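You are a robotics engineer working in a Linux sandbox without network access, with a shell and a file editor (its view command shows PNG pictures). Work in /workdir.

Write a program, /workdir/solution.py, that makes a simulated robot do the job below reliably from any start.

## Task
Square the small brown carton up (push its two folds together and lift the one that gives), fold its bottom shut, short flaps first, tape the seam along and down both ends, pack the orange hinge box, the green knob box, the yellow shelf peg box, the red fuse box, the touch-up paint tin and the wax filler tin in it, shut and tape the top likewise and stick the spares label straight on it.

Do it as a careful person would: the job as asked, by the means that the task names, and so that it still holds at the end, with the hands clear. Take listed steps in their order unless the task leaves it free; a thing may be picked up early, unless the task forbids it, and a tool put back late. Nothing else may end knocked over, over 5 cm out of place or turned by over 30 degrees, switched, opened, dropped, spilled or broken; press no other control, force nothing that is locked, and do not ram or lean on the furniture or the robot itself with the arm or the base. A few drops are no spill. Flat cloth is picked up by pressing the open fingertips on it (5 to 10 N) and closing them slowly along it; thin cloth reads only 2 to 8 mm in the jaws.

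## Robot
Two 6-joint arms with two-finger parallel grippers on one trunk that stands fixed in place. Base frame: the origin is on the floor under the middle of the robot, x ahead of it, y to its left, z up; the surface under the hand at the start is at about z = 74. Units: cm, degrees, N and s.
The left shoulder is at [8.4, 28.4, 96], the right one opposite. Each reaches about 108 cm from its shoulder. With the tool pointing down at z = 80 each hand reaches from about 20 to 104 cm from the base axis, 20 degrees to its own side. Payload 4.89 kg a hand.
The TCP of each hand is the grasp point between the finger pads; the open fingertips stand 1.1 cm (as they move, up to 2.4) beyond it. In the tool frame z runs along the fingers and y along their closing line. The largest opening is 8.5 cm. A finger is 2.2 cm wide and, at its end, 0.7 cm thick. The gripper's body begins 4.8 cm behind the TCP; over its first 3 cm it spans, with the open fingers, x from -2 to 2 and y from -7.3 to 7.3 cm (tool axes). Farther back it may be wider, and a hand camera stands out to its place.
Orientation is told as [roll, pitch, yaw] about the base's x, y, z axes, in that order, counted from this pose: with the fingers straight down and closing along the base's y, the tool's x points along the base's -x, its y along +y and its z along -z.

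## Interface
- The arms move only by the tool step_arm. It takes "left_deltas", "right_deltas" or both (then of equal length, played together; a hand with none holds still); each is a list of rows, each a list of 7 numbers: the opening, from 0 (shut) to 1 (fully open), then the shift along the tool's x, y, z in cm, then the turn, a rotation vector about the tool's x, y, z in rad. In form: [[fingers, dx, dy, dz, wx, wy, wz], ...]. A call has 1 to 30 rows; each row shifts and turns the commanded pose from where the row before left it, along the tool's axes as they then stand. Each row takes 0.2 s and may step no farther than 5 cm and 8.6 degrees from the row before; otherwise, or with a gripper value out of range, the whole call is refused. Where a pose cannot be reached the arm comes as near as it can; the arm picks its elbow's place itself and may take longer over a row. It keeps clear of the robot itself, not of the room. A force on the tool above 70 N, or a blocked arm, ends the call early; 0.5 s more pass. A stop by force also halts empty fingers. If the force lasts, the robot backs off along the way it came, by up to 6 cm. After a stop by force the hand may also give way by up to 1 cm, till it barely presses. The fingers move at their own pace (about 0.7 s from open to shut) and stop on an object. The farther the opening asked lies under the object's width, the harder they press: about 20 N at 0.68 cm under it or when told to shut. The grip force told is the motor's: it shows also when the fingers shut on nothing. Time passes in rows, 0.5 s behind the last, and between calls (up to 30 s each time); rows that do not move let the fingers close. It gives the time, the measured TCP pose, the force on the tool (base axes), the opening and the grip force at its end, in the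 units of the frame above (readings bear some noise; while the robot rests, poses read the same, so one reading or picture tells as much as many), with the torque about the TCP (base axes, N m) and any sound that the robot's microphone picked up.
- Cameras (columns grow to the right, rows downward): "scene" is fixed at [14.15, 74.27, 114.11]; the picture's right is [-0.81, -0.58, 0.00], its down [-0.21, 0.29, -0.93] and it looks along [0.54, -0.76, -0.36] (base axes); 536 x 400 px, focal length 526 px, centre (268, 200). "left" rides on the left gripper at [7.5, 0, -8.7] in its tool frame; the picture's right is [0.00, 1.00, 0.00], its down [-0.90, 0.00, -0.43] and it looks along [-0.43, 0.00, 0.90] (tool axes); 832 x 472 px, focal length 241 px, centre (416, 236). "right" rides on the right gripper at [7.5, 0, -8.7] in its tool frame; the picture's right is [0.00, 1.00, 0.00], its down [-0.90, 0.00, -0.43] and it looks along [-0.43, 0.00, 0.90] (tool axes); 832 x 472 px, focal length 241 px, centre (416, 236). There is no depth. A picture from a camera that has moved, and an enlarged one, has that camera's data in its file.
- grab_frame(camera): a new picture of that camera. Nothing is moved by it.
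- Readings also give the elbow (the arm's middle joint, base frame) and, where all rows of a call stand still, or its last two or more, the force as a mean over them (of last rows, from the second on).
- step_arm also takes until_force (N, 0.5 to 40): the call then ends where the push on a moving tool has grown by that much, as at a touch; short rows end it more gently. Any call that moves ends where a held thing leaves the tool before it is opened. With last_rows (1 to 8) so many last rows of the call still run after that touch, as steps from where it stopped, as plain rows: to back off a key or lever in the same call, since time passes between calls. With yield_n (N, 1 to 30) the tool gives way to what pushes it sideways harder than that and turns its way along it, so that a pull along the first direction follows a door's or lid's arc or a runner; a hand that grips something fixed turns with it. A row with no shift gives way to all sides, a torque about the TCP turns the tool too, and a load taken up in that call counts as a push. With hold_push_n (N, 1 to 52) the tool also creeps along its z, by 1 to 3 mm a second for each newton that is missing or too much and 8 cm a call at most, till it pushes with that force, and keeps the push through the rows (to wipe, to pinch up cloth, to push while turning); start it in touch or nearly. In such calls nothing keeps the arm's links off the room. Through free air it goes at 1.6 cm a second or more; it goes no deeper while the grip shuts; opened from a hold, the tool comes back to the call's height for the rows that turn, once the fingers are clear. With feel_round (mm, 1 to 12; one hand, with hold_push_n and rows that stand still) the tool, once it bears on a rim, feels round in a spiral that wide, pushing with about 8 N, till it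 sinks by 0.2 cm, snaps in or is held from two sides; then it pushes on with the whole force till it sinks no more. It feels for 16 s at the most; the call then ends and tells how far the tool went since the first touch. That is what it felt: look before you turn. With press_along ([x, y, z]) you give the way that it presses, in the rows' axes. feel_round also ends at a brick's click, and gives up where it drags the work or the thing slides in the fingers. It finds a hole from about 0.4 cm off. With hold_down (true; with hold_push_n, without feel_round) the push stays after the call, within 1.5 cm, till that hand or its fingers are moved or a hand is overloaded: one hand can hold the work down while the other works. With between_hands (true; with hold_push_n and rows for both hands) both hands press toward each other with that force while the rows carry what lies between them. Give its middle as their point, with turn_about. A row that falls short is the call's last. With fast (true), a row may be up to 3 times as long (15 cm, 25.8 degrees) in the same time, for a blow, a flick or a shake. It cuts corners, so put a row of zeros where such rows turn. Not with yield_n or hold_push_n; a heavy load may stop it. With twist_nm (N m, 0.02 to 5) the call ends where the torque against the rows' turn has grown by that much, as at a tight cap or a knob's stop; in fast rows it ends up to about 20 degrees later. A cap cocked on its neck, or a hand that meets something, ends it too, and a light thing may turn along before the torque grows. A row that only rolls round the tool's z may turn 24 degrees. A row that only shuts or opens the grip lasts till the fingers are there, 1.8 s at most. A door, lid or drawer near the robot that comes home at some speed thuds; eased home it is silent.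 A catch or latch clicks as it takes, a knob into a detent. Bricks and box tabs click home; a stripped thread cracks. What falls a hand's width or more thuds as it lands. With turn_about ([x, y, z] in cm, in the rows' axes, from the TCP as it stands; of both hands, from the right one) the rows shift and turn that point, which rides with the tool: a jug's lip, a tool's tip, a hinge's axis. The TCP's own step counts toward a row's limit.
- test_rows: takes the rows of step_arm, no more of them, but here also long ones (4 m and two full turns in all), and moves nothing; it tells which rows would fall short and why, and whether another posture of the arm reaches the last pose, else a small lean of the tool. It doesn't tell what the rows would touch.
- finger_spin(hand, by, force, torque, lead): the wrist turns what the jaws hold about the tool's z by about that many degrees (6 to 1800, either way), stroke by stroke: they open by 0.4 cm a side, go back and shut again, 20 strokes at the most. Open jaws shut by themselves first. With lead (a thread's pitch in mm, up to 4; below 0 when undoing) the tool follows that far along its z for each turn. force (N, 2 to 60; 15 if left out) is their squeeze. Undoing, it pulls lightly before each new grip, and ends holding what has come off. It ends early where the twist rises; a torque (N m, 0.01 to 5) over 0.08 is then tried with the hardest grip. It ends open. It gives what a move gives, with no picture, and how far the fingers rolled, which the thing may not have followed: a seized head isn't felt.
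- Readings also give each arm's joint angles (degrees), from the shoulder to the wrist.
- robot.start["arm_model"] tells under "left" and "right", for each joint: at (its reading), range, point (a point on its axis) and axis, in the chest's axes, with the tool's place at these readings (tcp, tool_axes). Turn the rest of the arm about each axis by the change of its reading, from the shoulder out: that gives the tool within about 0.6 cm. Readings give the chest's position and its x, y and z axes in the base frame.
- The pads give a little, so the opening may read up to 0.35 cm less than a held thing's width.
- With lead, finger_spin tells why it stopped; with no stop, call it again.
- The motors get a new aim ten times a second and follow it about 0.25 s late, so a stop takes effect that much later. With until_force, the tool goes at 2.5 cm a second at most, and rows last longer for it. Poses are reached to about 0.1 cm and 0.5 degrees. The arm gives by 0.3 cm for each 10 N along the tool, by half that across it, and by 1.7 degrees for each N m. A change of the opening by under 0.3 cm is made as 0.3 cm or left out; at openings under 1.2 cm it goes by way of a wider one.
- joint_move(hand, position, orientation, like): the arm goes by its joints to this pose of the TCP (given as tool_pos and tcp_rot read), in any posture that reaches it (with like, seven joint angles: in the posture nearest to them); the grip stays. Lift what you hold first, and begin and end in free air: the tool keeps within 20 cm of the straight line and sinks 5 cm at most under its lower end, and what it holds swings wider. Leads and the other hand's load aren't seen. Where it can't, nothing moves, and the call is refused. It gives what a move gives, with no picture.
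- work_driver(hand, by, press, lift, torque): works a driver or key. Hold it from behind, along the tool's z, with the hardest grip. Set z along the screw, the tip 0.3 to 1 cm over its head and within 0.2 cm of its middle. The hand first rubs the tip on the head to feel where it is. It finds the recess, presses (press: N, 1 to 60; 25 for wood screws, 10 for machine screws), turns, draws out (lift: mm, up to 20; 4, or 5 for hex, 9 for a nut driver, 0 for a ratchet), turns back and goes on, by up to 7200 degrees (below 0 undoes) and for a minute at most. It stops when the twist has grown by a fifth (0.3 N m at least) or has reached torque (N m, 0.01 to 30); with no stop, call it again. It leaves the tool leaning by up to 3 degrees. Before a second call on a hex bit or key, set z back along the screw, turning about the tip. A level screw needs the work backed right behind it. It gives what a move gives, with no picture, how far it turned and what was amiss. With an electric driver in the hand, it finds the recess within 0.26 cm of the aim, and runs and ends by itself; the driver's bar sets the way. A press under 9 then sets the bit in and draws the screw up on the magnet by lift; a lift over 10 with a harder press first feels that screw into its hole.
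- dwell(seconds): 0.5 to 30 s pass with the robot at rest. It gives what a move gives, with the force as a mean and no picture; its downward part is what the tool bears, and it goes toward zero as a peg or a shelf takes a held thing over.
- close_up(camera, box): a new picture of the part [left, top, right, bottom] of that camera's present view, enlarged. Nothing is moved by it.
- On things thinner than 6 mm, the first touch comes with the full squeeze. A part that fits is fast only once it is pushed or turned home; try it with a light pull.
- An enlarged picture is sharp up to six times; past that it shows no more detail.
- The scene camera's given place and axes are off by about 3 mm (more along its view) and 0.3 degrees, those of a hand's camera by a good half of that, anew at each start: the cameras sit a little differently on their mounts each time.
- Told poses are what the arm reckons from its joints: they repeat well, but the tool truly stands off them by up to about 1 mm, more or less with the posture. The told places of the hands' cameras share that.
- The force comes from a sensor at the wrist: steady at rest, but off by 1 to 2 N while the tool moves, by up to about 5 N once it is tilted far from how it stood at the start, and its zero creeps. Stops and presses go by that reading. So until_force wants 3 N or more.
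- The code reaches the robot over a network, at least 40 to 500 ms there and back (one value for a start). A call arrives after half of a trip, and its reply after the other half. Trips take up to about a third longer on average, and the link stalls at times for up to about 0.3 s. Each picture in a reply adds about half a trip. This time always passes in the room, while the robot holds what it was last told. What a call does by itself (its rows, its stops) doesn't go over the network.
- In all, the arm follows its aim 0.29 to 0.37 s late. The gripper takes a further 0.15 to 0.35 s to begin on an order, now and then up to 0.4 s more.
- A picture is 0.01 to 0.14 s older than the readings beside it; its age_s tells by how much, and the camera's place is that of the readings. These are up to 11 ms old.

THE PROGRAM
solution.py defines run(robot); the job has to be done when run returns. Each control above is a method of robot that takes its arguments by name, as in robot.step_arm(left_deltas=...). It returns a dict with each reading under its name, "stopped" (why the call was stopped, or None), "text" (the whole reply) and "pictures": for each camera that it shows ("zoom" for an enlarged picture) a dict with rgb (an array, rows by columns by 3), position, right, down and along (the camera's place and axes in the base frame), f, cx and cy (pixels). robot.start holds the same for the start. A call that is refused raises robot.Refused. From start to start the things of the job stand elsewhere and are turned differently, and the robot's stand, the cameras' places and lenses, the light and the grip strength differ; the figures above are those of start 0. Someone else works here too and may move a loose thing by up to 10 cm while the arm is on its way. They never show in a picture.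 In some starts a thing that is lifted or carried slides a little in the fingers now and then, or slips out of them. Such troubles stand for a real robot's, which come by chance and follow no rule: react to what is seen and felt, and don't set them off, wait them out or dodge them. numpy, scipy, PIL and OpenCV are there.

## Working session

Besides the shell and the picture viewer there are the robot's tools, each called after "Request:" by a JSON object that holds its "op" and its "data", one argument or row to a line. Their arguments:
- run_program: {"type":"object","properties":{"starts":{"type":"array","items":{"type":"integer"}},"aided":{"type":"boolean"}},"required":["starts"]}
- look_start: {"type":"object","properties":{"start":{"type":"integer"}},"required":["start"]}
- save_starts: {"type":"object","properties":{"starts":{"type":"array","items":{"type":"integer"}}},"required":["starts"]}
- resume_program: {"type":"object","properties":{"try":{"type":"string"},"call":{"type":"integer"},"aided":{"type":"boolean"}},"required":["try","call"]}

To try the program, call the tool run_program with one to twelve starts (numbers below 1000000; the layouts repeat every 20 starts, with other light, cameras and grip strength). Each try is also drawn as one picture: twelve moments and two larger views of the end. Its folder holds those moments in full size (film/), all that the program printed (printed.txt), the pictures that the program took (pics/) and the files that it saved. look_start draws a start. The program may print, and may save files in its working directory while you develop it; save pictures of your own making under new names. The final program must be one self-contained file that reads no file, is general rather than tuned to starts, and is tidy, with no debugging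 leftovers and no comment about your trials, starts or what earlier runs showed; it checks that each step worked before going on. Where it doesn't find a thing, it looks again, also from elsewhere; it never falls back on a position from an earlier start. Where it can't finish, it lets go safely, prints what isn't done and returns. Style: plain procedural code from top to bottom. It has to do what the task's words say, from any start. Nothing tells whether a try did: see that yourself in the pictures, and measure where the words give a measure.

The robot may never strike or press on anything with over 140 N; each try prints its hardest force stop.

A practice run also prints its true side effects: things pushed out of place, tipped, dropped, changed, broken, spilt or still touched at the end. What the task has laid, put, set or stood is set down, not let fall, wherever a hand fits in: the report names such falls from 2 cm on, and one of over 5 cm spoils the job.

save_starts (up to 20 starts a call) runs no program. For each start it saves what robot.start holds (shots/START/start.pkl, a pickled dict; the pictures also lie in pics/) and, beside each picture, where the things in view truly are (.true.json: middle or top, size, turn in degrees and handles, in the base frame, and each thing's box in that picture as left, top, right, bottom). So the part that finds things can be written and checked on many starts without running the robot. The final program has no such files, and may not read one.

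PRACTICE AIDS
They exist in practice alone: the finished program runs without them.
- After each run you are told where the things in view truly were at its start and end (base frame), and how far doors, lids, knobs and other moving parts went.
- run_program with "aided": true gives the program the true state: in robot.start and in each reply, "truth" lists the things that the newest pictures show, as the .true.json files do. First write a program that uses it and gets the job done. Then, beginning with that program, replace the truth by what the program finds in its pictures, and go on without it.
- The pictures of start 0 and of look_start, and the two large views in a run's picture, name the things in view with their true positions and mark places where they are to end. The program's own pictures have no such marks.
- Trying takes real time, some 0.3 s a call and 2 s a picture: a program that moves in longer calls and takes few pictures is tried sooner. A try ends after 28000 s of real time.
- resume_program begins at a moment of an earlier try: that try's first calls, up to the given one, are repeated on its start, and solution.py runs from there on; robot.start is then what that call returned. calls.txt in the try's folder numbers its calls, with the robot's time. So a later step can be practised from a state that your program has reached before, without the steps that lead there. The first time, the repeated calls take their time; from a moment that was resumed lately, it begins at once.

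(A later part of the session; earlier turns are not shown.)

```bash
cd /workdir && cat src/e_pack.py src/z_run.py
```

```text
# ---------------------------------------------------------------- packing

# For each item in turn: its place along the seam, the item it rests on, and the hand's way of setting it down:
# the side of its camera, its lean to that side, and its tilt toward a long wall (the knuckles stay in the middle).
# The middle of the carton is filled highest, since the short flaps have to swing down at the ends.
PACKING = {
    "wax filler tin": (7.5, None, -1, 25, 0),
    "yellow shelf peg box": (-7.45, None, 1, 25, 9),
    "orange hinge box": (0, None, 1, 0, -17),
    "green knob box": (0, None, 1, 0, 17),
    "red fuse box": (0, "green knob box", 1, 0, 19),
    "touch-up paint tin": (0, "orange hinge box", 1, 0, -19),
}
FLOOR = 2 * CARDBOARD
GENTLE = vec(0.3, 0.62, 0.94)          # openings under an item's width; the full grip would crush the boxes
KNUCKLES = 8.2                         # behind the TCP
ITEM_VIEWS = [(70, 32, 122), (56, 42, 118), (78, 12, 116), (78, 50, 114), (66, -4, 122)]


def wrist_housings(pose):
    """The middles of the left arm's last joints and of the forearm's end."""
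    offset = wrist_offset("left", pose)
    aside = unit(np.cross(Z, offset))
    back = unit(np.cross(aside, pose[1][:, 2]))
    spots = [back * b + aside * a for b, a in ((0, 0), (10, 0), (10, 6), (10, 13))]
    return SHOULDER["left"] + offset + np.array(spots + [spots[-1] + np.cross(Z, aside) * 10 + Z])


def fly(point, R):
    """Takes the left hand over everything to above a point."""
    height = TABLE + 24
    if S["left"][0][2] < height - 0.3:
        travel(left=drawn_in("left", (np.r_[S["left"][0][:2], height], S["left"][1])), speed=3)
    swivel("left", drawn_in("left", (np.r_[point[:2], max(point[2], height)], R)))


def item_photo():
    """A picture from the left hand with the carton, the gun and the label blanked out."""
    picture = photo("left")
    gun, dispenser = block((-7, 26), (-5, 9), (0, 6)), block((-7, 9), (-6, 6), (0, 8))
    for place, corners in ((S["carton"], standing(0, 0) * 1.05), (S["gun"], gun), (S["label"], dispenser)):
        points = world(place, corners)
        if ((points - picture["position"]) @ picture["along"]).min() > 1:
            hidden = np.zeros(picture["free"].shape, np.uint8)
            cv2.fillConvexPoly(hidden, cv2.convexHull(np.int32(np.clip(project(picture, points), -1e4, 1e4))), 1)
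            picture["free"] &= hidden == 0
    return picture


def find_items(names):
    """Looks over the table, from one place after the other, until these items are found."""
    set_opening(left=8.5)
    for name in names:
        S["items"].pop(name, None)
    for view in ITEM_VIEWS:
        fly(vec(*view), rot(Y, -8) @ DOWN)
        picture = item_photo()
        for name in names:
            if name not in S["items"]:
                place = see_item(picture, name, (S["backdrop"] > 1.5) * (PLAN_Y > S["gun"][1]), exact=True)
                if place is not None:
                    S["items"][name] = place
        if all(name in S["items"] for name in names):
            return


def item_room(name):
    """A plan of the distance to the carton and to the other items on the table."""
    others = sum(paint(item_corners(other), place) for other, place in S["items"].items() if other != name)
    return cv2.distanceTransform(np.uint8(others + paint(standing(0, 0), S["carton"]) == 0), cv2.DIST_L2, 5) * GRID


def handiness(room):
    """A plan of how good each spot on the table is for picking an item up from it."""
    x, y = np.meshgrid(PLAN_X, PLAN_Y, indexing="ij")
    amiss = np.maximum(S["carton"][1] + 23 - y, 0) + np.maximum(S["edge"] + 7 - x, 0) + np.maximum(x - 88, 0)
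    far = np.hypot(x - S["edge"] - 18, y - 35)
    return np.minimum(room, 10) + 0.5 * np.minimum(S["backdrop"], 12) - 0.05 * far - 2 * amiss


def overreach(pose):
    return max(np.linalg.norm(wrist_offset("left", moved(pose, Z * 5))) - REACH, 0)


def misfit(pose, opening, room):
    """How badly the left hand fits at that pose, between the carton, the other items and the backdrop."""
    points = hand_outline(pose, opening)
    carton = min(carton_gap(points), carton_gap(wrist_housings(pose)) - 5)
    items = np.where(points[:, 2] < TABLE + 4.6, on_plan(room, points), 1)
    return (20 * max(1.0 - carton, 0) + 12 * max(0.5 - items.min(), 0) + (items == 0).sum()
            + 10 * max(1.2 - on_plan(S["backdrop"], points).min(), 0) + 30 * overreach(pose))


def slanted(R, slants):
    """That orientation, slanted by these angles to all sides."""
    return [R @ rot(rot(Z, side) @ X, slant) for side in range(0, 360, 45) for slant in slants]


def grasp_pose(name, place, R, span):
    """The hand's pose to take an item where it is `span` wide."""
    height = ITEMS[name][0][2]
    tip = max(0.55 + 1.1 * abs(R[2, 0]) + (span / 2 + 1.2) * abs(R[2, 1]), height - 2.2)
    middle = (tip + height) / 2
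    beyond = np.sqrt(5.7 ** 2 - (span / 2 - 0.5) ** 2) - 3.25
    return world(place, (0, 0, middle)) + R[:, 2] * ((tip - middle) / R[2, 2] - beyond), R


def choose_grasp(name):
    """The best way to take an item: (orientation relative to the item, span, whether it suits the packing)."""
    size, is_round, _ = ITEMS[name]
    place, lean, room = S["items"][name], PACKING[name][3], item_room(name)
    ways = []
    for angle in range(0, 360, 15 if is_round else 90):
        span = size[1] if angle % 180 == 0 else size[0]
        out = rot(Z, place[2] + angle) @ X
        if span < 7.5 and out[0] < 0.7:
            if span < 6:
                ways.append((leaning(out, lean), span, True, 0.3 * out[0] + span * (-0.5 if lean else 0.5)))
            ways += [(R, span, False, 12 + 5 * R[2, 2] + 0.3 * out[0] + 0.2 * span + 6 * abs(R[2, 1]) * span / size[2])
                     for R in slanted(leaning(out, 0), (5, 14, 22, 31, 39)) if abs(R[2, 1]) < 0.38]
    return min(ways, key=lambda way: way[3] + misfit(grasp_pose(name, place, *way[:2]), min(way[1] + 2.2, 8.5), room))[:3]


def drag_item(name):
    """Presses on an item with the lowest edge of the shut fingers and draws it to where it is easier to take."""
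    size, room, place = ITEMS[name][0], item_room(name), S["items"].pop(name)
    top, handy, clear = world(place, Z * size[2]), handiness(room), np.minimum(room, S["backdrop"])

    def merit(angle):
        """Sideways is best, since an item that stands on its narrow side then topples flat."""
        path = world(place, np.outer((4.5, 9), rot(Z, angle) @ X))
        return on_plan(handy, path)[1] + 8 * min(on_plan(clear, path).min() - size[0] / 2, 0) + 5 * abs(sin(angle))

    way = rot(Z, place[2] + max(range(0, 360, 15), key=merit)) @ X * 9
    poses = [(top - unit(way) * 0.6 - R @ np.r_[np.clip(-8 * R[2, :2], -1, 1) * (1.1, 0.7), 2.4], R)
             for angle in range(60, 301, 30) for R in slanted(leaning(rot(Z, angle) @ X, 0), (10, 22, 33, 43))]
    pose = min(poses, key=lambda p: misfit(p, 0, room) + misfit(moved(p, way), 0, room) + 6 * p[1][2, 2] + p[1][0, 0])
    set_opening(left=0)
    fly(*pose)
    travel(left=moved(pose, Z * (size[0] - size[2] + 1)))
    if go(left=moved(pose, -Z * 0.8), speed=0.2, until_force=3.5):
        go(left=moved(S["left"], -Z * 0.25))
        go(left=moved(S["left"], way), speed=0.5, until_force=15)


def take_item(name):
    """Picks an item up and notes where its foot is in the tool frame. Tells whether the hold suits the packing."""
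    missed = 0
    for attempt in range(10):
        just_found = name not in S["items"]
        if just_found:
            find_items([name])
        if name not in S["items"]:
            break
        guess = S["items"][name]
        R, span, suits = choose_grasp(name)
        above = drawn_in("left", moved(grasp_pose(name, guess, R, span), Z * 9))
        set_opening(left=span + 2.2)
        fly(*above)
        travel(left=above)
        place = see_item(item_photo(), name, around(guess, 13), exact=attempt < 3)
        if place is None and just_found and carton_gap(world(guess, [(0, 0, 0)])) < 12:
            place = guess                  # the carton hides it from here
        if place is None:
            del S["items"][name]
            continue
        S["items"][name] = place
        turned = 0 if ITEMS[name][1] else wrap(place[2] - guess[2], 180)
        if np.linalg.norm(place[:2] - guess[:2]) > 1.2 or abs(turned) > 12:
            continue
        pose = grasp_pose(name, place, rot(Z, turned) @ R, span)
        if overreach(pose) > 1 or missed > 1:
            drag_item(name)
            missed = 0
            continue
        travel(left=moved(pose, Z * 4))
        blocked = go(left=pose, speed=1, until_force=5) and S["left"][0][2] > pose[0][2] + 0.4
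        if not blocked and grasp("left", name, span - 0.5, span + (0.4 if suits else 1.3), span - GENTLE):
            del S["items"][name]
            foot = pose[1].T @ (world(place, (0, 0, 0)) - measured("left")[0])
            S["load", "left"].update(span=span, foot=foot * vec(1, 0, 1))
            travel(left=drawn_in("left", moved(pose, Z * 6)), speed=1.5)
            return suits
        missed += 1
    raise Failed(f"the {name} could not be picked up")


def lower(pose, by_way_of=()):
    """Lowers the held item until it is borne. Tells how far above that pose this was."""
    if not play(left=[*by_way_of, moved(pose, Z * 1.5)], until_force=7):
        go(left=moved(pose, -Z * 0.8), speed=0.2, until_force=3.5)
    return S["left"][0][2] - pose[0][2]


def bring_nearer():
    """Sets the held item down at a roomy place in easy reach."""
    name, foot, span = (S["load", "left"][key] for key in ("name", "foot", "span"))
    spot, roll = peak(handiness(item_room(name)))[1], wrist_roll("left", S["left"])
    R = rot(Z, np.clip(roll, -80, 80) - roll) @ S["left"][1]
    pose = np.r_[spot, TABLE] - R @ foot, R
    fly(*pose)
    travel(left=moved(pose, Z * 6))
    lower(pose)
    grip("left", span + 2)
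    S["items"][name] = np.r_[spot, np.degrees(np.arctan2(R[1, 1], R[0, 1])) + 90 + 90 * (span != ITEMS[name][0][1])]


def put_in():
    """Carries the held item over the flaps, upright, and sets it down in the carton."""
    name, foot, span = (S["load", "left"][key] for key in ("name", "foot", "span"))
    along, base, side, lean, tilt = PACKING[name]
    height = FLOOR + (ITEMS[base][0][2] if base else 0) + span / 2 * sin(abs(tilt))
    length = sum(ITEMS[name][0][:2]) - span
    along = np.sign(along) * min(abs(along), LONG - CARDBOARD - 0.65 - length / 2)
    upright = leaning(Y * side, lean)
    R = rot(Y, -tilt) @ upright
    tcp = vec(KNUCKLES * sin(tilt), along, height) - R @ foot * vec(0, 1, 1)
    for attempt, nudge in enumerate(vec(0, 0.5, -0.5, 0) * side):
        look_at_carton([standing(0, 0)], ["right"], shift=8)
        S["carton"] += S["misjudged"]
        turn = rot(Z, S["carton"][2])
        pose = world(S["carton"], tcp + Y * nudge), turn @ R
        fly(pose[0], turn @ upright)
        early = lower(pose, [moved(pose, Z * (14 - height))])
        if early < (1.2 if attempt < 3 else 3.2):
            grip("left", span + 0.7)
            travel(left=moved(S["left"], -pose[1][:, 2] * 0.8 + Z * 1.5), speed=1)
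            travel(left=moved(pose, Z * (TABLE + 24 - pose[0][2])), speed=2.5)
            return
        fly(pose[0] + Y * 20, turn @ upright)
    raise Failed(f"the {name} would not go into the carton")


def fell_in(name):
    """Whether an item that is nowhere on the table left the fingers over the open carton."""
    if name in S["items"] or name not in S["lost"]:
        return False
    return (np.abs((S["lost"][name] - world(S["carton"], (0, 0, 0))) @ rot(Z, S["carton"][2]))[:2] < (WIDE, LONG)).all()


def pack():
    look_at_carton([standing(0, 0)])
    seen_by_both = S["carton"]
    look_at_carton([standing(0, 0)], ["right"], shift=8)
    S["misjudged"] = np.clip(seen_by_both - S["carton"], -1, 1)      # by the right camera alone, which keeps watch
    find_items([name for name in PACKING if name not in S["packed"]])
    for name in [name for name in PACKING if name not in S["packed"]]:
        if fell_in(name):
            print(f"The {name} slipped into the carton and was not set down there.")
        else:
            for attempt in range(4):
                if take_item(name):
                    break
                bring_nearer()
            else:
                raise Failed(f"there was no room to take the {name}")
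            put_in()
        S["packed"].add(name)

# ---------------------------------------------------------------- the job

# What to do, and how often it may be begun.
STEPS = [
    ("find the things", survey, 2),
    ("square the carton up", square_up, 2),
    ("stand it bottom up", stand_bottom_up, 1),
    ("fold the bottom shut", fold_flaps, 2),
    ("tape the bottom", tape_seam, 8),
    ("stand it upright", turn_upright, 1),
    ("pack it", pack, 10),
    ("fold the top shut", fold_flaps, 2),
    ("tape the top", tape_seam, 8),
    ("stick the label on", stick_label, 1),
]


def let_go():
    """Sets down whatever the hands hold and takes them clear."""
    for hand in HANDS:
        S[hand] = measured(hand)
    if S["load", "right"]:
        go(right=moved(S["right"], 3 * (Z - Y)), speed=1, until_force=15)
    raise_hands(TABLE + 32)
    for hand, put_away in (("right", put_gun_back), ("left", bring_nearer)):
        if S["load", hand] and tried(put_away) and S["load", hand]:
            go(**{hand: moved(S[hand], Z * (TABLE - S[hand][0][2]))}, speed=1.5, until_force=6)
            grip(hand, 6.5)
    raise_hands(TABLE + 36)
    for hand in HANDS:
        grip(hand, 8.5)
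        swivel(hand, (vec(60, 4 + 28 * SIDE[hand], TABLE + 38), DOWN))


def tried(step):
    """Runs a step. Returns what went wrong, if anything did."""
    try:
        step()
    except (Failed, S["robot"].Refused) as trouble:
        return str(trouble)
    return None


def run(robot):
    begin(robot)
    for number, (name, step, tries) in enumerate(STEPS):
        for attempt in range(tries):
            trouble = tried(step)
            if trouble is None:
                break
            print(f"Trouble at the step '{name}': {trouble}.")
            tried(let_go)
        else:
            print("Not done: " + "; ".join(name for name, _, _ in STEPS[number:]) + ".")
            return
    tried(let_go)
    print("The carton is packed, taped and labelled.")
    if not S["gun in place"]:
        print("Not done: the tape gun is not back in its place.")
```

```bash
cd /workdir && cat src/c_square.py
```

```text
# ---------------------------------------------------------------- the table

def paint(corners, place, margin=0.0):
    """A plan of the footprint of a convex thing."""
    layer = np.zeros((len(PLAN_X), len(PLAN_Y)), np.uint8)
    cv2.fillConvexPoly(layer, cv2.convexHull(np.int32(np.round(cells(world(place, corners))))), 1)
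    return (cv2.distanceTransform(1 - layer, cv2.DIST_L2, 5) * GRID <= margin).astype(np.float32)


OVERVIEWS = ((0, 0, 0), (4, -12, -6), (-8, 8, 0))


def overview(shift):
    """A picture of the table from high above with each hand."""
    raise_hands(112)
    set_opening(left=8.5, right=8.5)
    R = rot(Y, -8) @ DOWN
    travel(left=(vec(62, 30, 124) + shift, R), right=(vec(62, -18, 124) + shift, R))
    return [photo(hand) for hand in HANDS]


def survey():
    """Finds the flat carton, the gun, the label, the table's edge and the free room."""
    for shift in OVERVIEWS:
        left, right = overview(shift)
        S["flat"], (S["gun"], _) = see_flat([left, right]), see_gun(right)
        if S["flat"] is not None and S["gun"] is not None:
            S["label"] = see_label(right, where=(PLAN_Y < S["gun"][1] + 4) * around(S["gun"], 45))
            if S["label"] is not None:
                break
    else:
        raise Failed("the carton, the tape gun or the label was not found")
    S["gun home"], S["gun in place"] = S["gun"], True
    bare = np.maximum(*(plan(picture, 1 - not_table(picture), 0) for picture in (left, right)))
    S["edge"] = PLAN_X[np.argmax(bare[:, (PLAN_Y > -40) & (PLAN_Y < 50)].mean(1) > 0.3)]
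    S["right end"] = PLAN_Y[np.argmax(bare[np.abs(PLAN_X - S["edge"] - 12) < 10].mean(0) > 0.5)]
    free = (mean_near(bare, 0.5) > 0.45) | (paint(FLAT, S["flat"], 0.9) > 0) | (PLAN_X < S["edge"] + 1)[:, None]
    free = cv2.morphologyEx(np.uint8(free), cv2.MORPH_CLOSE, np.ones((5, 5), np.uint8))
    S["room"] = cv2.distanceTransform(free, cv2.DIST_L2, 5) * GRID
    large = cv2.morphologyEx(1 - free, cv2.MORPH_OPEN, cv2.getStructuringElement(cv2.MORPH_ELLIPSE, (53, 53)))
    seen = sum(plan(picture, picture["free"], 0) for picture in (left, right)) > 0
    S["backdrop"] = cv2.distanceTransform(1 - large * seen, cv2.DIST_L2, 5) * GRID


def work_place():
    """Where the standing carton can be turned round freely, well in from the edge and within reach of both hands."""
    x, y = np.meshgrid(PLAN_X, PLAN_Y, indexing="ij")
    cost = (np.hypot(x - min(S["edge"] + 20, 74), 0.7 * (y - max(S["label"][1] + 38, S["gun"][1] + 23, 3)))
            + 6 * np.maximum(15 - S["room"], 0) + 6 * np.maximum(S["edge"] + 10 - x, 0))
    return np.r_[peak(-cost)[1], 0]


# ---------------------------------------------------------------- squaring up

TIP_EDGE = vec(-1.1, 0, 2.2)           # the inner edge of the half-open fingertips, in the tool frame
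FOLD = 17.75
FINGER_ROOM = np.vstack([block(np.arange(-3.5, 3.6), (FOLD + 1.5, FOLD + 3, FOLD + 4.3), (0,)),
                         block(np.arange(-5, 5.1), (-FOLD - 1.5, -FOLD - 3.6), (0,))])
FLAT_RIM = np.vstack([block((-12.45, 12.45), np.linspace(-FOLD, FOLD, 19), (0,)),
                      block(np.linspace(-12.45, 12.45, 13), (-FOLD, FOLD), (0,))])


def look_at_flat():
    """Measures the flat carton afresh from just above its folds."""
    raise_hands(100)
    set_opening(left=4.25, right=4.25)
    poses = {hand: leaned_in(hand, (world(S["flat"], (0, 13 * side, 27)), leaning(rot(Z, S["flat"][2]) @ Y * side, 8)))
             for hand, side in SIDE.items()}
    travel(**poses)
    place = see_flat([photo(hand) for hand in HANDS])
    if place is None or np.linalg.norm(place[:2] - S["flat"][:2]) > 2:
        survey()
        return False
    S["flat"] = place
    return True


def roomier_place():
    """The nearest place to which the flat carton can slide so that there is room at both folds."""
    flat = S["flat"]
    start = min(on_plan(S["room"], world(flat, FLAT_RIM)).min(), 0.8)

    def cost(change):
        way = min(on_plan(S["room"], world(flat + change * k, FLAT_RIM)).min() for k in (0.5, 1))
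        fingers = on_plan(S["room"], world(flat + change, FINGER_ROOM))
        return (np.hypot(*change[:2]) + 0.2 * abs(change[2]) + 0.3 * max(abs(flat[2] + change[2]) - 20, 0)
                + 15 * max(start - way, 0) + 12 * max(0.5 - fingers.min(), 0) + 30 * (fingers < 0.1).mean()
                + 5 * max(S["edge"] + 9 - flat[0] - change[0], 0))

    changes = block(np.arange(-8, 4.1), np.arange(-5, 5.1, 0.5), flat[2] * vec(0, -0.25, -0.5, -1))
    return flat + min(changes, key=cost)


def slide_flat(goal):
    """Presses on the flat carton with both hands and draws it along."""
    def poses(place, height):
        along = rot(Z, place[2]) @ Y
        return {hand: (world(place, (0, 11 * side, height + 2.2)), leaning(along * side, 0)) for hand, side in SIDE.items()}

    flat = S["flat"]
    travel(**poses(flat, 2.5))
    tare(*HANDS)
    go(**poses(flat, 0.45), speed=0.5)
    path = [poses(flat + (goal - flat) * k, 0.45) for k in np.linspace(0, 1, 13)[1:]]
    play_both(path)
    travel(**poses(goal, 4), speed=1)
    S["flat"] = goal


def play_both(path, **options):
    return play(**{hand: [poses[hand] for poses in path] for hand in HANDS}, **options)


def squaring_poses(angle, raised, press, floor):
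    """Fingertips on the two folds of the carton, opened by `angle`, its left side raised by `raised`."""
    place = S["flat"]
    along = rot(Z, place[2]) @ Y
    hinge = world(place, (0, -3.25, CARDBOARD + floor))
    lean = np.interp(angle, (20, 90), (5, 25))
    left, right = leaning(along, lean), leaning(-along, 5)
    left_tip = (hinge + 21 * (along * cos(raised) + Z * sin(raised)) + left[:, 2] * 1.2
                + along * (CARDBOARD * sin(min(angle, 90)) - press))
    left_tip -= left[:, 2] * min(left_tip[2] - TABLE - floor - 0.1, 0) / left[2, 2]
    left_tip[2] = max(left_tip[2], TABLE + floor + 0.1 + 2.2 * sin(lean))
    right_tip = (hinge + 14.5 * (Z * sin(angle - raised) - along * cos(angle - raised)) + along * press
                 + right[:, 2] * np.interp(angle, (2, 8, 40, 90), (0, 0.2, 0.4, 0.5)))
    return dict(left=(left_tip - left @ TIP_EDGE, left), right=(right_tip - right @ TIP_EDGE, right))


def push_folds():
    """Pushes the folds together, lifts the right one and bends the creases well past square, so that they stay."""
    beside = squaring_poses(2, 0, -0.9, 0)
    travel(**{hand: moved(pose, Z * 7) for hand, pose in beside.items()})
    if go(**{hand: moved(pose, Z * 0.6) for hand, pose in beside.items()}, until_force=6):
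        return
    go(left=moved(beside["left"], -Z * 0.8), speed=0.15, until_force=4)
    floor = float(np.clip(measured("left")[0][2] - beside["left"][0][2] + 0.1, -0.3, 0.3))
    travel(**squaring_poses(2, 0, -0.9, floor))
    tare(*HANDS)
    go(**squaring_poses(2, 0, 0.9, floor), speed=0.3)
    if squeeze(rot(Z, S["flat"][2]) @ Y) < 8:
        return
    opening = np.r_[np.arange(2.5, 8, 0.5), np.arange(8, 20, 1.5), np.arange(20, 135.1, 2.5)]
    play_both([squaring_poses(a, np.interp(a, (45, 90, 120, 150), (0, 20, 40, 62)),
                              np.interp(a, (6, 20, 50), (0.9, 0.15, 0)), floor) for a in opening])
    back = [squaring_poses(a, np.interp(a, (95, 135), (0, 51)), 0, floor) for a in np.linspace(135, 92, 18)[1:]]
    if play_both(back):
        travel(**back[-1], speed=1.5)


def squeeze(axis):
    """How hard the hands press toward each other; the axis points to the left hand."""
    return (force("left") - force("right")) @ axis / 2


def square_up():
    for attempt in range(7):
        if not look_at_flat():
            continue
        goal = roomier_place()
        if np.abs(goal - S["flat"]).max() > 0.7 and attempt < 3:
            slide_flat(goal)
            continue
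        push_folds()
        along = rot(Z, S["flat"][2]) @ Y
        travel(left=moved(S["left"], along + Z * 3), right=moved(S["right"], Z * 3 - along * 2), speed=0.6)
        S["carton"] = np.r_[world(S["flat"], (0, 6.5, 0))[:2], S["flat"][2]]
        if look_at_carton([lying(WALL / 2 + FLAP, skew) for skew in (0, 1.5, 3, 5)], needed=False):
            S["work"] = work_place()
            return
    raise Failed("the carton would not square up")


# ---------------------------------------------------------------- handling the squared carton

def watch_pose(hand, top, shift=0.0):
    out = Y * SIDE[hand]
    return leaned_in(hand, (vec(*S["carton"][:2], TABLE + top + 19 + shift) + out * (14 + shift), leaning(out, 18)))


def look_at_carton(shapes, hands=HANDS, needed=True, shift=0):
    """Measures the carton's place afresh. Returns the pictures that showed it."""
    top = max(shape[:, 2].max() for shape in shapes)
    raise_hands(TABLE + top + 6, hands)
    for farther in (0, 5):
        travel(**{hand: watch_pose(hand, min(top, 21), shift + farther) for hand in hands})
        pictures = [photo(hand) for hand in hands]
        place = see_carton(pictures, shapes, S["carton"])
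        if place is not None:
            S["carton"] = place
            return pictures
    if needed:
        raise Failed("the carton does not stand as it should")
    return None


def carry(goal, heights, grab, roll=0, across=False):
    """Holds the carton between both hands and sets it down at another place.

    `heights` are those of its middle before and after, `grab` is where the fingertips press, from its middle.
    With roll=1 it turns a quarter round its long axis, its near side up. `across` takes it by its long walls."""
    start = S["carton"]
    heading = wrap(start[2] + 90 * across, 180)
    axis, half = rot(Z, heading) @ Y, WIDE if across else LONG
    change = goal - start

    def poses(k, lift, gap):
        turn = rot(Z, change[2] * k) @ rot(axis, 90 * roll * k)
        middle = world(start + change * k, (0, 0, lift))
        up, result = turn @ rot(axis, -60 * roll) @ Z, {}
        for hand, side in SIDE.items():
            out = turn @ axis * side
            away = max(0, side * axis[0], side * (rot(Z, change[2]) @ axis)[0])
            spot = middle + turn @ rot(Z, heading) @ grab + out * (half + gap)
            R = leaning(out, 30 if roll else 22 - 20 * away, up)
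            R = leaned_in(hand, (spot - R @ TIP_EDGE, R))[1]
            result[hand] = spot - R @ TIP_EDGE, R
        return result

    set_opening(left=4.6, right=4.6)
    travel(**poses(0, heights[0] + 11, 3))
    if go(**poses(0, heights[0], 3), until_force=6):
        return False
    tare(*HANDS)
    gap = -0.35
    go(**poses(0, heights[0], gap), speed=0.5)
    if squeeze(axis) < 3:
        travel(**poses(0, heights[0], 3))
        return False
    gap -= np.clip((11 - squeeze(axis)) / 30, -0.2, 0.2)
    path = [poses(0, heights[0] + lift, gap) for lift in (0, 0.4, 0.8)]
    for k in np.linspace(0, 1, 19)[1:]:
        lift = (heights[0] * cos(90 * k) + heights[1] * sin(90 * k) + 1.5) if roll else heights[0] + 0.8
        path.append(poses(k, lift, gap))
    play_both(path)
    go(**poses(1, heights[1] - 0.1, gap), speed=0.4)
    travel(**poses(1, heights[1], 2), speed=0.6)
    travel(**poses(1, heights[1] + 11, 3))
    S["carton"] = np.r_[goal[:2], wrap(goal[2], 180)]
    return True


def quarter_turn(shapes, heights, grab):
    """Rolls the carton onto its next side, at the work place."""
    for attempt in range(3):
        if carry(S["work"], heights, grab, roll=1):
            return
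        look_at_carton(shapes)
    raise Failed("the carton could not be turned")


OPEN_MIDDLE = WALL / 2 + FLAP          # height of the middle when the carton stands on its open flaps
SHUT_MIDDLE = WALL / 2 + CARDBOARD


def stand_bottom_up():
    quarter_turn([lying(OPEN_MIDDLE, skew) for skew in (0, 1.5, 3, 5)], (WIDE, OPEN_MIDDLE), vec(0, 0, 2))
    S["middle"] = OPEN_MIDDLE


def turn_upright():
    quarter_turn([standing()], (OPEN_MIDDLE, WIDE), vec(-1, 0, 1))
    shapes = [lying(SHUT_MIDDLE)]
    look_at_carton(shapes)
    quarter_turn(shapes, (WIDE, SHUT_MIDDLE), vec(-2, 0, 1))
    S["middle"] = SHUT_MIDDLE


def astray():
    return np.linalg.norm(S["carton"][:2] - S["work"][:2]) > 4 or abs(S["carton"][2]) > 9


def swing(angle, across=False):
    """Turns the standing carton about the vertical and brings it back to the work place."""
    for attempt in range(3):
        goal = np.r_[S["work"][:2], S["carton"][2] + wrap(angle - S["carton"][2], 180)]
        if carry(goal, (S["middle"],) * 2, vec(0, 0, 2.2), across=across):
            return
        look_at_carton([standing()])
    raise Failed("the carton could not be turned round")
```

```bash
cd /workdir && cat src/d_close.py src/f_label.py
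```

```text
# ---------------------------------------------------------------- folding the flaps

def shut_top():
    """The height of the shut flaps' outer face above the table."""
    return S["middle"] + SHUT_MIDDLE


def carton_gap(points):
    return box_gap(S["carton"], (WIDE, LONG, shut_top() + FLAP), points)


def flap_pose(hinge, out, angle, radius, R, tip):
    """Fingertips on the outer face of a flap that is folded in by `angle`, that far from its hinge."""
    along, face = Z * cos(angle) - out * sin(angle), out * cos(angle) + Z * sin(angle)
    stand_off = CARDBOARD + 1.1 * abs(R[:, 0] @ face) + 0.7 * abs(R[:, 1] @ face)
    return hinge + along * radius + face * stand_off - R[:, 2] * tip, R


def fold_short_flaps():
    """Bends both short flaps far down into the carton, so that they spring back only to level."""
    def poses(angle, away=0.0, up=0.0):
        result = {}
        for hand, side in SIDE.items():
            out = rot(Z, S["carton"][2]) @ Y * side
            hinge = world(S["carton"], (0, 10.5 * side, shut_top() - 2 * CARDBOARD))
            R = leaning(out, np.interp(angle, (90, 170), (28, 7)))
            result[hand] = moved(flap_pose(hinge, out, angle, 4.2, R, 2.2), out * away + Z * up)
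        return result

    for attempt in range(3):
        look_at_carton([standing(0, 0), standing(0, 85)])
        set_opening(left=3.0, right=3.0)
        travel(**poses(0, 3, 7))
        if not go(**poses(0, 1.2), until_force=5):
            break
    tare(*HANDS)
    play_both([poses(angle) for angle in np.linspace(0, 130, 21)])
    for angle in (143, 153, 162, 170):
        go(**poses(angle), speed=0.4)
        if max(np.linalg.norm(force(hand)) for hand in HANDS) > 14:
            break
    if angle < 148:
        raise Failed("something is in the way of the short flaps")
    play_both([poses(a) for a in np.linspace(angle, 80, 12)])
    travel(**poses(80, 3, 10))


def fold_long_flaps():
    """Folds both long flaps down onto the short ones; they spring back half way."""
    def poses(angle, away=0.0, up=0.0):
        result, turn = {}, rot(Z, S["carton"][2])
        for hand, side in SIDE.items():
            out = turn @ X * -side
            hinge = world(S["carton"], (-7.25 * side, 0, shut_top() - CARDBOARD))
            radius = np.interp(angle, (10, 70), (6.0, 4.2))
            R = leaning(turn @ Y * side, 42)
            result[hand] = moved(flap_pose(hinge, out, angle, radius, R, 2.35), out * away + Z * up)
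        return result

    for attempt in range(3):
        look_at_carton([standing(0, 85), standing(10, 85)])
        set_opening(left=0, right=0)
        travel(**poses(0, 1.5, 6))
        if not go(**poses(0, 1.2), until_force=5):
            break
    tare(*HANDS)
    angle = 8
    for attempt in range(40):
        go(**poses(angle), speed=0.4)
        if max(np.linalg.norm(force(hand)) for hand in HANDS) < 8 + attempt / 3:
            angle += 7
        if angle > 44:
            play_both([poses(a) for a in np.linspace(angle, 91, 10)])
            angle = 91
            break
    play_both([poses(a) for a in np.linspace(angle, max(angle - 60, 0), 9)])
    travel(**poses(max(angle - 60, 0), 1, 9))
    return angle > 80


def fold_flaps():
    for attempt in range(3):
        fold_short_flaps()
        if fold_long_flaps():
            return
    raise Failed("the long flaps would not fold down")


# ---------------------------------------------------------------- the tape gun

GUN_GRIP = vec(3.5, 0, 3.2)            # where the TCP takes the handle, in the gun's frame
GUN_END = vec(-3, 0, 2.9)              # where it takes a gun that is to hang
GUN_HANG = 28.2                        # from there to the nose
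GUN_ROLLER = vec(23.7, -3.1, 2.9)
GUN_LEAN = 34                          # so far back that the handle's end bears on the hand
GUN_CARRY = 13                         # just clear of the dispenser
BESIDE = (-21, 4, 45)                  # the gun's way to the carton and back leads through here
ROLLER_RADIUS = 1.2
TAPE_FORCE = 6.5


def gun_grip_pose(place, up=0.0):
    return world(place, GUN_GRIP + Z * up), rot(Z, place[2]) @ rot(Y, -GUN_LEAN) @ DOWN


def gun_gap(points):
    """How near these points come to the gun's neighbours, the carton and the label's dispenser."""
    return min(carton_gap(points), box_gap(S["label"], (6, 3.7, DISPENSER), points))


def overhang(pose):
    """How far the right arm would stand out beyond the table's end, where there may be a wall."""
    return max(S["right end"] + 13 - (pose[0] - WRIST * pose[1][:, 2])[1], 0)


def kept_in(pose):
    """The right hand's pose, leaned so that it is in reach and that the arm stays over the table."""
    return leaned_in("right", (pose[0], rot(X, -np.degrees(overhang(pose) / WRIST)) @ pose[1]))


def gun_off(place):
    """How far the gun lies from that place."""
    return np.linalg.norm(S["gun"][:2] - place[:2]) + 0.15 * abs(wrap(S["gun"][2] - place[2]))


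def look_at_gun():
    """Measures the gun's place afresh. Tells how it lies, or None if it was not where it was thought to be."""
    raise_hands(TABLE + 30, ["right"])
    set_opening(right=5.5)
    if "tape gun" in S["lost"]:
        above = world(S["gun"], (7, 0, 38)), DOWN
        swivel("right", drawn_in("right", moved(above, Y * overhang(above))))
    else:
        swivel("right", gun_grip_pose(S["gun"], 28))
        travel(right=moved(gun_grip_pose(S["gun"], 15), rot(Z, S["gun"][2]) @ X * -4))
    place, lie = see_gun(photo("right"))
    for shift in OVERVIEWS:
        if place is None:
            place, lie = see_gun(overview(shift)[1])
    if place is None:
        raise Failed("the tape gun was not found")
    S["gun"], thought = place, S["gun"]
    return lie if gun_off(thought) < 3 else None


def grasp_gun(pose):
    travel(right=moved(pose, Z * 5.5))
    if go(right=pose, speed=1, until_force=8) and S["right"][0][2] > pose[0][2] + 0.8:
        return False
    return grasp("right", "tape gun", 1.5, 3.9)


def drag_gun():
    """Presses on the gun's roll and draws it toward the open table."""
    roll = world(S["gun"], (GUN_ROLL[0], 0, 7.7))
    ways = [rot(Z, S["gun"][2] + angle) @ X * 8 for angle in range(-120, 121, 15)]
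    way = max(ways, key=lambda w: min(gun_gap((roll + w)[None]), roll[0] + w[0] - S["edge"] - 4, 96 - roll[0] - w[0],
                                      roll[1] + w[1] - S["right end"] - 13))
    pose = min((kept_in((roll, rot(Z, angle) @ DOWN)) for angle in (0, 45, -45, 90, -90)),
               key=lambda p: -min(gun_gap(hand_outline(p, 0)), 2))
    raise_hands(TABLE + 24, ["right"])
    set_opening(right=0)
    swivel("right", drawn_in("right", moved(pose, Z * 16)))
    travel(right=moved(pose, Z * 8))
    if go(right=moved(pose, -Z), speed=0.5, until_force=5):
        go(right=moved(S["right"], -Z * 0.3))
        go(right=moved(S["right"], way), speed=0.5, until_force=20)


def tip_gun_over(pose):
    """Rolls a gun that stands on edge about its handle, so that it comes to lie flat."""
    nose = rot(Z, S["gun"][2]) @ X
    tipped = max(((pose[0] + Z * 2, rot(nose, angle) @ pose[1]) for angle in (50, -50)),
                 key=lambda p: min(gun_gap(hand_outline(p, 5.5)), 3) - p[1][0, 2] - overhang(p))
    go(right=kept_in(tipped), speed=0.5, turn=4, until_force=20)
    grip("right", 6.5)
    travel(right=moved(S["right"], Z * 3 - S["right"][1][:, 2] * 6), speed=1, slack=4)


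def hang_gun(hub_up):
    """Takes a fallen gun by the end of its handle and lifts it, so that it pivots till it hangs."""
    poses = []
    for back, aside in itertools.product((10, 30, -10), (0, 15, -15)):
        R = rot(Z, S["gun"][2]) @ rot(X, aside) @ rot(Y, -back) @ DOWN @ rot(Z, 0 if hub_up else 180)
        p, R = kept_in((world(S["gun"], GUN_END + Z * abs(aside) / 25), R))
        roll = wrist_roll("right", (p, R))
        poses.append((p, rot(Z, np.clip(roll, -162, 162) - roll) @ R))
    pose = max(poses, key=lambda p: min(gun_gap(hand_outline(p, 5.5)), 1.5))
    if gun_gap(hand_outline(pose, 5.5)) < 0:
        return drag_gun()
    swivel("right", drawn_in("right", moved(pose, Z * 28)))
    if not grasp_gun(pose):
        return drag_gun()
    if width("right") > 2.65:
        return tip_gun_over(pose)
    S["load", "right"]["hangs"] = True
    set_opening(right=width("right") - 16 / grip_force("right"))     # about 16 N
    travel(right=drawn_in("right", moved(pose, Z * (GUN_HANG + 6))), speed=1.5, slack=4)


def lay_gun_down():
    """Sets the hanging gun on its nose and lays it over, so that it lies as it lay at first."""
    home = S["gun home"]
    nose, R = rot(Z, home[2]) @ X, rot(Z, home[2]) @ rot(Y, -42) @ DOWN
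    arc = [drawn_in("right", (world(home, GUN_END + Z * (GUN_HANG - 2.4) * sin(a)) + nose * GUN_HANG * (1 - cos(a)), R))
           for a in range(90, -1, -3)]
    swivel("right", drawn_in("right", moved(arc[0], Z * 8)))
    travel(right=arc[0], speed=1.5, slack=4)
    if not play(right=arc[1:-1], until_force=25):
        go(right=moved(arc[-1], -Z * 0.3), speed=0.3, until_force=5)


def put_gun_back():
    S["gun"] = S["gun home"]
    if "hangs" in S["load", "right"]:
        lay_gun_down()
    else:
        if abs(S["right"][1][2, 1]) > 0.15:
            travel(right=gun_pose(*BESIDE), speed=3, turn=6, slack=4)
        travel(right=gun_grip_pose(S["gun"], GUN_CARRY), speed=3, turn=6)
        if not go(right=gun_grip_pose(S["gun"], 1.5), speed=1.5, until_force=14):
            go(right=gun_grip_pose(S["gun"], -0.6), speed=0.3, until_force=5)
    grip("right", 5.5)


def take_gun(wanted=True):
    """Takes the gun by its handle, wherever it has fallen. If it is not wanted, only puts it in its place."""
    for attempt in range(14):
        lie = look_at_gun()
        pose = gun_grip_pose(S["gun"])
        hand_fits = abs(S["gun"][2]) < 50 and gun_gap(hand_outline(pose, 5.5)) > -1.2 and overhang(pose) < 2
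        if lie is None:
            if S["gun in place"] and hand_fits:
                S["gun home"] = S["gun"]
            continue
        S["gun in place"] = lie == "hub up" and gun_off(S["gun home"]) < 3.5
        if S["gun in place"]:
            S["lost"].pop("tape gun", None)
            if not wanted:
                return
        if lie == "covered":
            drag_gun()
        elif lie == "fallen over" or not hand_fits:
            hang_gun(lie == "hub up")
        elif grasp_gun(pose):
            S["gun in place"], S["roller"], S["gun lean"] = False, GUN_ROLLER - GUN_GRIP, GUN_LEAN + 5
            travel(right=gun_grip_pose(S["gun"], 4), speed=0.8)
            travel(right=gun_grip_pose(S["gun"], GUN_CARRY), speed=2)
            if wanted:
                return
        elif not S["gun in place"]:
            drag_gun()
        if S["load", "right"]:
            put_gun_back()
    raise Failed("the tape gun could not be picked up")


def tidy_gun():
    take_gun(wanted=False)
    raise_hands(TABLE + 31, ["right"])


def gun_axes(slant):
    """The gun upright over the seam, its nose down and, by `slant`, toward the left."""
    along = rot(Z, S["carton"][2]) @ Y
    nose = along * sin(slant) - Z * cos(slant)
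    roll_side = -Z * sin(slant) - along * cos(slant)
    return np.column_stack([nose, roll_side, np.cross(nose, roll_side)])


def gun_pose(along, up, slant):
    """The hand's pose with the middle of the roller that far along the seam and above the shut flaps."""
    axes = gun_axes(slant)
    return world(S["carton"], (0, along, shut_top() + up)) - axes @ S["roller"], axes @ rot(Y, -S["gun lean"]) @ DOWN


def sight_gun():
    """The gun pivots in the pads until its handle bears on the hand. The left camera tells how far it did."""
    across = np.arange(-10, 10, 0.05)
    travel(right=gun_pose(*BESIDE), speed=3, turn=6, slack=3)
    for attempt in range(4):
        travel(right=gun_pose(-16, 6, 25), speed=3, turn=6)
        lines = np.array([world(S["carton"], block(across, (-16,), (shut_top() + up,))) for up in (5.7, 6.2, 6.7)])
        picture = photo("left", lines[1, [0, -1]] + Z * vec(-5, 5)[:, None])
        band = np.median(sample(like(picture, TAPE[:3] + (3,)), project(picture, lines)), 0)
        filled = np.convolve(band, np.where(np.abs(np.arange(-60, 61)) <= 48, 1, -1) / 97, "same")
        if filled.max() < 0.5:
            return False
        off = across[filled.argmax()]
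        S["gun lean"] += np.degrees(np.arcsin(off / S["roller"][0]))
        if abs(off) < 1.5:
            return True
    return False


def hold_pose(up):
    R = leaning(rot(Z, S["carton"][2]) @ Y, 30)
    return world(S["carton"], (0, 6, shut_top() + up + 0.55)) - R[:, 2] * 1.9, R


def hold_shut():
    """The left hand presses both long flaps down and keeps the carton from sliding."""
    up = -0.7
    for attempt in range(5):
        go(left=hold_pose(up), speed=0.6)
        missing = 16 - force("left")[2]
        if abs(missing) < 3 and abs(up + 0.9) < 0.7:
            return
        up -= np.clip(missing / 22, -0.4, 0.4)
    raise Failed("the long flaps would not lie flat")


def tape_stroke():
    """Rolls tape up the right end wall and along the seam to beyond its middle."""
    along = rot(Z, S["carton"][2]) @ Y
    on_wall, on_top, wall = 57, 15, -LONG - ROLLER_RADIUS

    def touch(pose, way):
        """How much sooner than at that pose the roller touches."""
        travel(right=moved(pose, -way * 2))
        tare("right")
        if not go(right=moved(pose, way * 1.5), speed=0.15, until_force=3):
            raise Failed("the roller did not meet the carton")
        sooner = (pose[0] - measured("right")[0]) @ way
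        travel(right=moved(pose, -way * 2.5))
        return sooner

    def press(pose_at, depth, way):
        """Goes to a pose and finds the depth at which the roller presses as it should."""
        go(right=pose_at(depth), speed=0.4, turn=4)
        for attempt in range(3):
            missing = TAPE_FORCE + force("right") @ way
            if np.linalg.norm(force("right")) > 22:
                raise Failed("the tape gun is caught on the carton")
            if abs(missing) < 1.0:
                break
            depth += np.clip(missing / 12, -0.3, 0.3)
            go(right=pose_at(depth), speed=0.3)
        return depth

    travel(right=gun_pose(-10, 7, on_top), speed=3, turn=6)
    sooner = [touch(gun_pose(-7, ROLLER_RADIUS, on_top), -Z)]
    hold_shut()
    travel(right=gun_pose(wall - 3, 3.5, on_wall), speed=3, turn=6)
    sooner.append(touch(gun_pose(wall, -2.5, on_wall), along))
    shift = np.linalg.solve([(-Z @ gun_axes(on_top))[:2], (along @ gun_axes(on_wall))[:2]], sooner)
    S["roller"][:2] += shift
    if np.linalg.norm(shift) > 2.4:
        raise Failed("the tape gun has shifted in the fingers")

    hold_shut()
    travel(right=gun_pose(wall - 1, -4.9, on_wall))
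    tare("right")
    depth = 0.45
    for up in (-4.9, -3.5, -2.1, -0.7):
        depth = press(lambda d: gun_pose(wall + d, up, on_wall), depth, along)
    S["carton"][:2] += along[:2] * (depth - 0.45)
    corner = [(wall + 0.3, -0.2), (wall + 0.25, 0.4), (wall + 0.45, 0.9), (wall + 0.9, 1.3), (wall + 1.5, 1.5), (-9.8, 1.5)]
    play(right=[gun_pose(*spot, slant) for spot, slant in zip(corner, np.linspace(on_wall, on_top, 7)[1:])])
    tare("right")
    depth = 0.3
    for spot in (-9.8, -8.3, -6.5, -4.5, -2.5, -0.5, 1.5):
        depth = press(lambda d: gun_pose(spot, ROLLER_RADIUS - d, on_top), depth, -Z)
    travel(right=gun_pose(0, 4, on_top), speed=1)


def tape_shows(pictures, hand):
    """Whether tape lies on the half of the seam on that hand's side, and down the wall there."""
    def deeper(picture, along, height):
        """How much deeper the colour is on the seam than beside it."""
        lines = [block((x,), np.multiply(along, SIDE[hand]), height) for x in (-1.2, 1.2, -4.2, 4.2)]
        saturation = sample(picture["saturation"], project(picture, world(S["carton"], lines)))
        return saturation[:2].max(0) - saturation[2:].mean(0)

    seam = np.maximum(*(deeper(picture, np.arange(0.9, 9.5, 1.7), (shut_top() + 0.2,)) for picture in pictures))
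    wall = deeper(pictures[HANDS.index(hand)], (LONG,), shut_top() - vec(1.5, 2.8, 4.1))
    return seam.min() > 0.15 and wall.min() > 0.08


def tape_half():
    """Tapes the right half of the seam and the right end wall."""
    take_gun()
    set_opening(left=8.5)
    look_at_carton([standing(), standing(44)], ["left"])
    if sight_gun():
        set_opening(left=6.0)
        travel(left=hold_pose(7))
        tare("left")
        hold_shut()
        tape_stroke()
        play(left=[hold_pose(3)], right=[gun_pose(-9, 4, 20)])
        travel(left=hold_pose(8), right=gun_pose(*BESIDE), speed=3, turn=6, slack=3)
    put_gun_back()


def tape_seam():
    """Tapes one half of the seam, turns the carton round in three goes and tapes the other half."""
    untidy = 0
    for attempt in range(14):
        if not S["gun in place"] and "tape gun" not in S["lost"]:
            tidy_gun()
        pictures = look_at_carton([standing(), standing(44)])
        if not astray() and not tape_shows(pictures, "right"):
            tape_half()
        elif not S["gun in place"] and untidy < 2:
            untidy += 1
            if tried(tidy_gun):
                let_go()
        elif astray():
            swing(0, across=abs(S["carton"][2]) > 65)
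        elif not tape_shows(pictures, "left"):
            swing(50)
            look_at_carton([standing()])
            swing(130, across=True)
            look_at_carton([standing()])
            swing(180)
        else:
            return
    raise Failed("the tape would not stick")


# ---------------------------------------------------------------- the label

PINCH = 1.4                            # how far the fingertips reach over the label's free end
LAY_PITCH = 42
LAY_DROOP = LAY_PITCH + 8              # the label's slope as it hangs from the fingers
LABEL_ACROSS = -3.5                    # its place on the near long flap


def pinch_pose(tip, heading, pitch):
    """The fingers one above the other, pointing along a heading and down by `pitch`, their shut tips at that point."""
    R = rot(Z, heading) @ rot(Y, pitch - 90) @ DOWN @ rot(Z, 90)
    return tip - R[:, 2] * 2.35, R


def pinch_label():
    """Takes the label by the end that stands off the dispenser and peels it upward."""
    raise_hands(TABLE + 26, ["right"])
    set_opening(right=8.5)
    for height in (14, 22, 30):
        travel(right=(world(S["label"], (0, 0, DISPENSER + height)), rot(Z, S["label"][2]) @ rot(Y, -15) @ DOWN))
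        place = see_label(photo("right"), where=around(S["label"], 14))
        if place is not None:
            break
    else:
        raise Failed("the label was not found")
    moved_by = np.linalg.norm(place[:2] - S["label"][:2])
    S["label"] = place
    if moved_by > 3:
        return False
    ahead = rot(Z, place[2]) @ X
    pose = pinch_pose(world(place, (PINCH - LABEL[0] / 2, 0, DISPENSER + 0.3)), place[2], 30)
    set_opening(right=2.6)
    travel(right=moved(pose, Z * 9 - ahead * 4))
    travel(right=moved(pose, -ahead * 4))
    if go(right=pose, speed=0.8, until_force=4):
        travel(right=moved(pose, -ahead * 5))
        return False
    grip("right", 0)
    travel(right=moved(pose, Z * 4), speed=0.5)
    travel(right=moved(pose, Z * 18), speed=2)
    return True


def hand_over_label(along, up, lean=35):
    """The left fingertips over the label's place."""
    R = leaning(rot(Z, S["carton"][2]) @ Y, lean)
    return world(S["carton"], (LABEL_ACROSS, along, shut_top() + up + 1.1 * sin(lean))) - R[:, 2] * 2.35, R


def hang_label():
    """Holds the label square over its place, its far end 4 cm up. Returns that pose, or None if no label is held."""
    heading = S["carton"][2] + 90
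    axes = rot(Z, heading) @ rot(Y, LAY_DROOP)
    far_end = world(S["carton"], (LABEL_ACROSS, LABEL[0] / 2, shut_top() + 4))
    middle = far_end - axes[:, 0] * LABEL[0] / 2
    pose = pinch_pose(far_end - axes[:, 0] * (LABEL[0] - PINCH), heading, LAY_PITCH)
    set_opening(left=8.5)
    travel(left=hand_over_label(13, 15), right=moved(pose, Z * 3), speed=2.5, turn=6)
    for attempt in range(3):
        travel(right=pose, speed=1)
        S["reply"] = S["robot"].dwell(seconds=0.6)
        picture = photo("left", middle + block((-8, 8), (-8, 8), (0,)) @ axes.T)
        picture.update({key: axes.T @ picture[key] for key in ("right", "down", "along")},
                       position=axes.T @ (picture["position"] - middle) + Z * TABLE)
        off, share = fit([(picture, white(picture), label_paper(0))], (0, 0, 0), (2.0, 1.2, 0.6, 0.4))
        if share < 0.35:
            return None
        turn = rot(axes[:, 2], -off[2])
        pose = middle + turn @ (pose[0] - middle - axes[:, :2] @ off[:2]), turn @ pose[1]
        if np.hypot(*off[:2]) < 0.6 and abs(off[2]) < 3:
            break
    return pose


def press_label(along):
    """The left fingertips come down on the label and stay there."""
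    travel(left=hand_over_label(along, 1.2))
    go(left=hand_over_label(along, -0.8), speed=0.25, until_force=3)
    go(left=moved(S["left"], -Z * 0.35), speed=0.3)


def stick_label():
    for attempt in range(5):
        look_at_carton([standing()])
        hanging = hang_label() if pinch_label() else None
        if hanging is not None:
            break
    else:
        raise Failed("the label could not be picked up")
    along, length = rot(Z, S["carton"][2]) @ Y, LABEL[0] - PINCH
    arc = [moved(hanging, along * length * (cos(LAY_DROOP) - cos(a)) + Z * (length * (sin(a) - sin(LAY_DROOP)) - 4))
           for a in np.linspace(LAY_DROOP, 9, 14)]
    travel(right=arc[0], speed=0.8)
    set_opening(left=0)
    play(right=arc)
    travel(left=hand_over_label(6, 4))
    press_label(3.6)
    travel(left=hand_over_label(3.6, 1.2))
    press_label(1.5)
    grip("right", 1.7)
    go(right=moved(arc[-1], -along * 3.5), speed=0.3)
    travel(right=moved(arc[-1], Z * 10 - along * 14), speed=2)
    travel(left=hand_over_label(1.5, 1.2))
    for opening in (0, 3.6):
        set_opening(left=opening)
        for spot in (4.2, 2.5, 0.8, -0.9, -2.6, -4.2):
            press_label(spot)
            travel(left=hand_over_label(spot, 1.2))
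    set_opening(left=8.5, right=8.5)
    pictures = look_at_carton([standing()])
    goal = np.r_[world(S["carton"], (LABEL_ACROSS, 0, 0))[:2], S["carton"][2] + 90]
    for picture in pictures:
        place = see_label(picture, shut_top(), goal[2] + np.arange(-28, 29, 7), around(goal, 8))
        if place is not None and np.linalg.norm(place[:2] - goal[:2]) < 2.5 and abs(wrap(place[2] - goal[2])) < 5:
            return
    raise Failed("the label does not lie straight on the carton")
```

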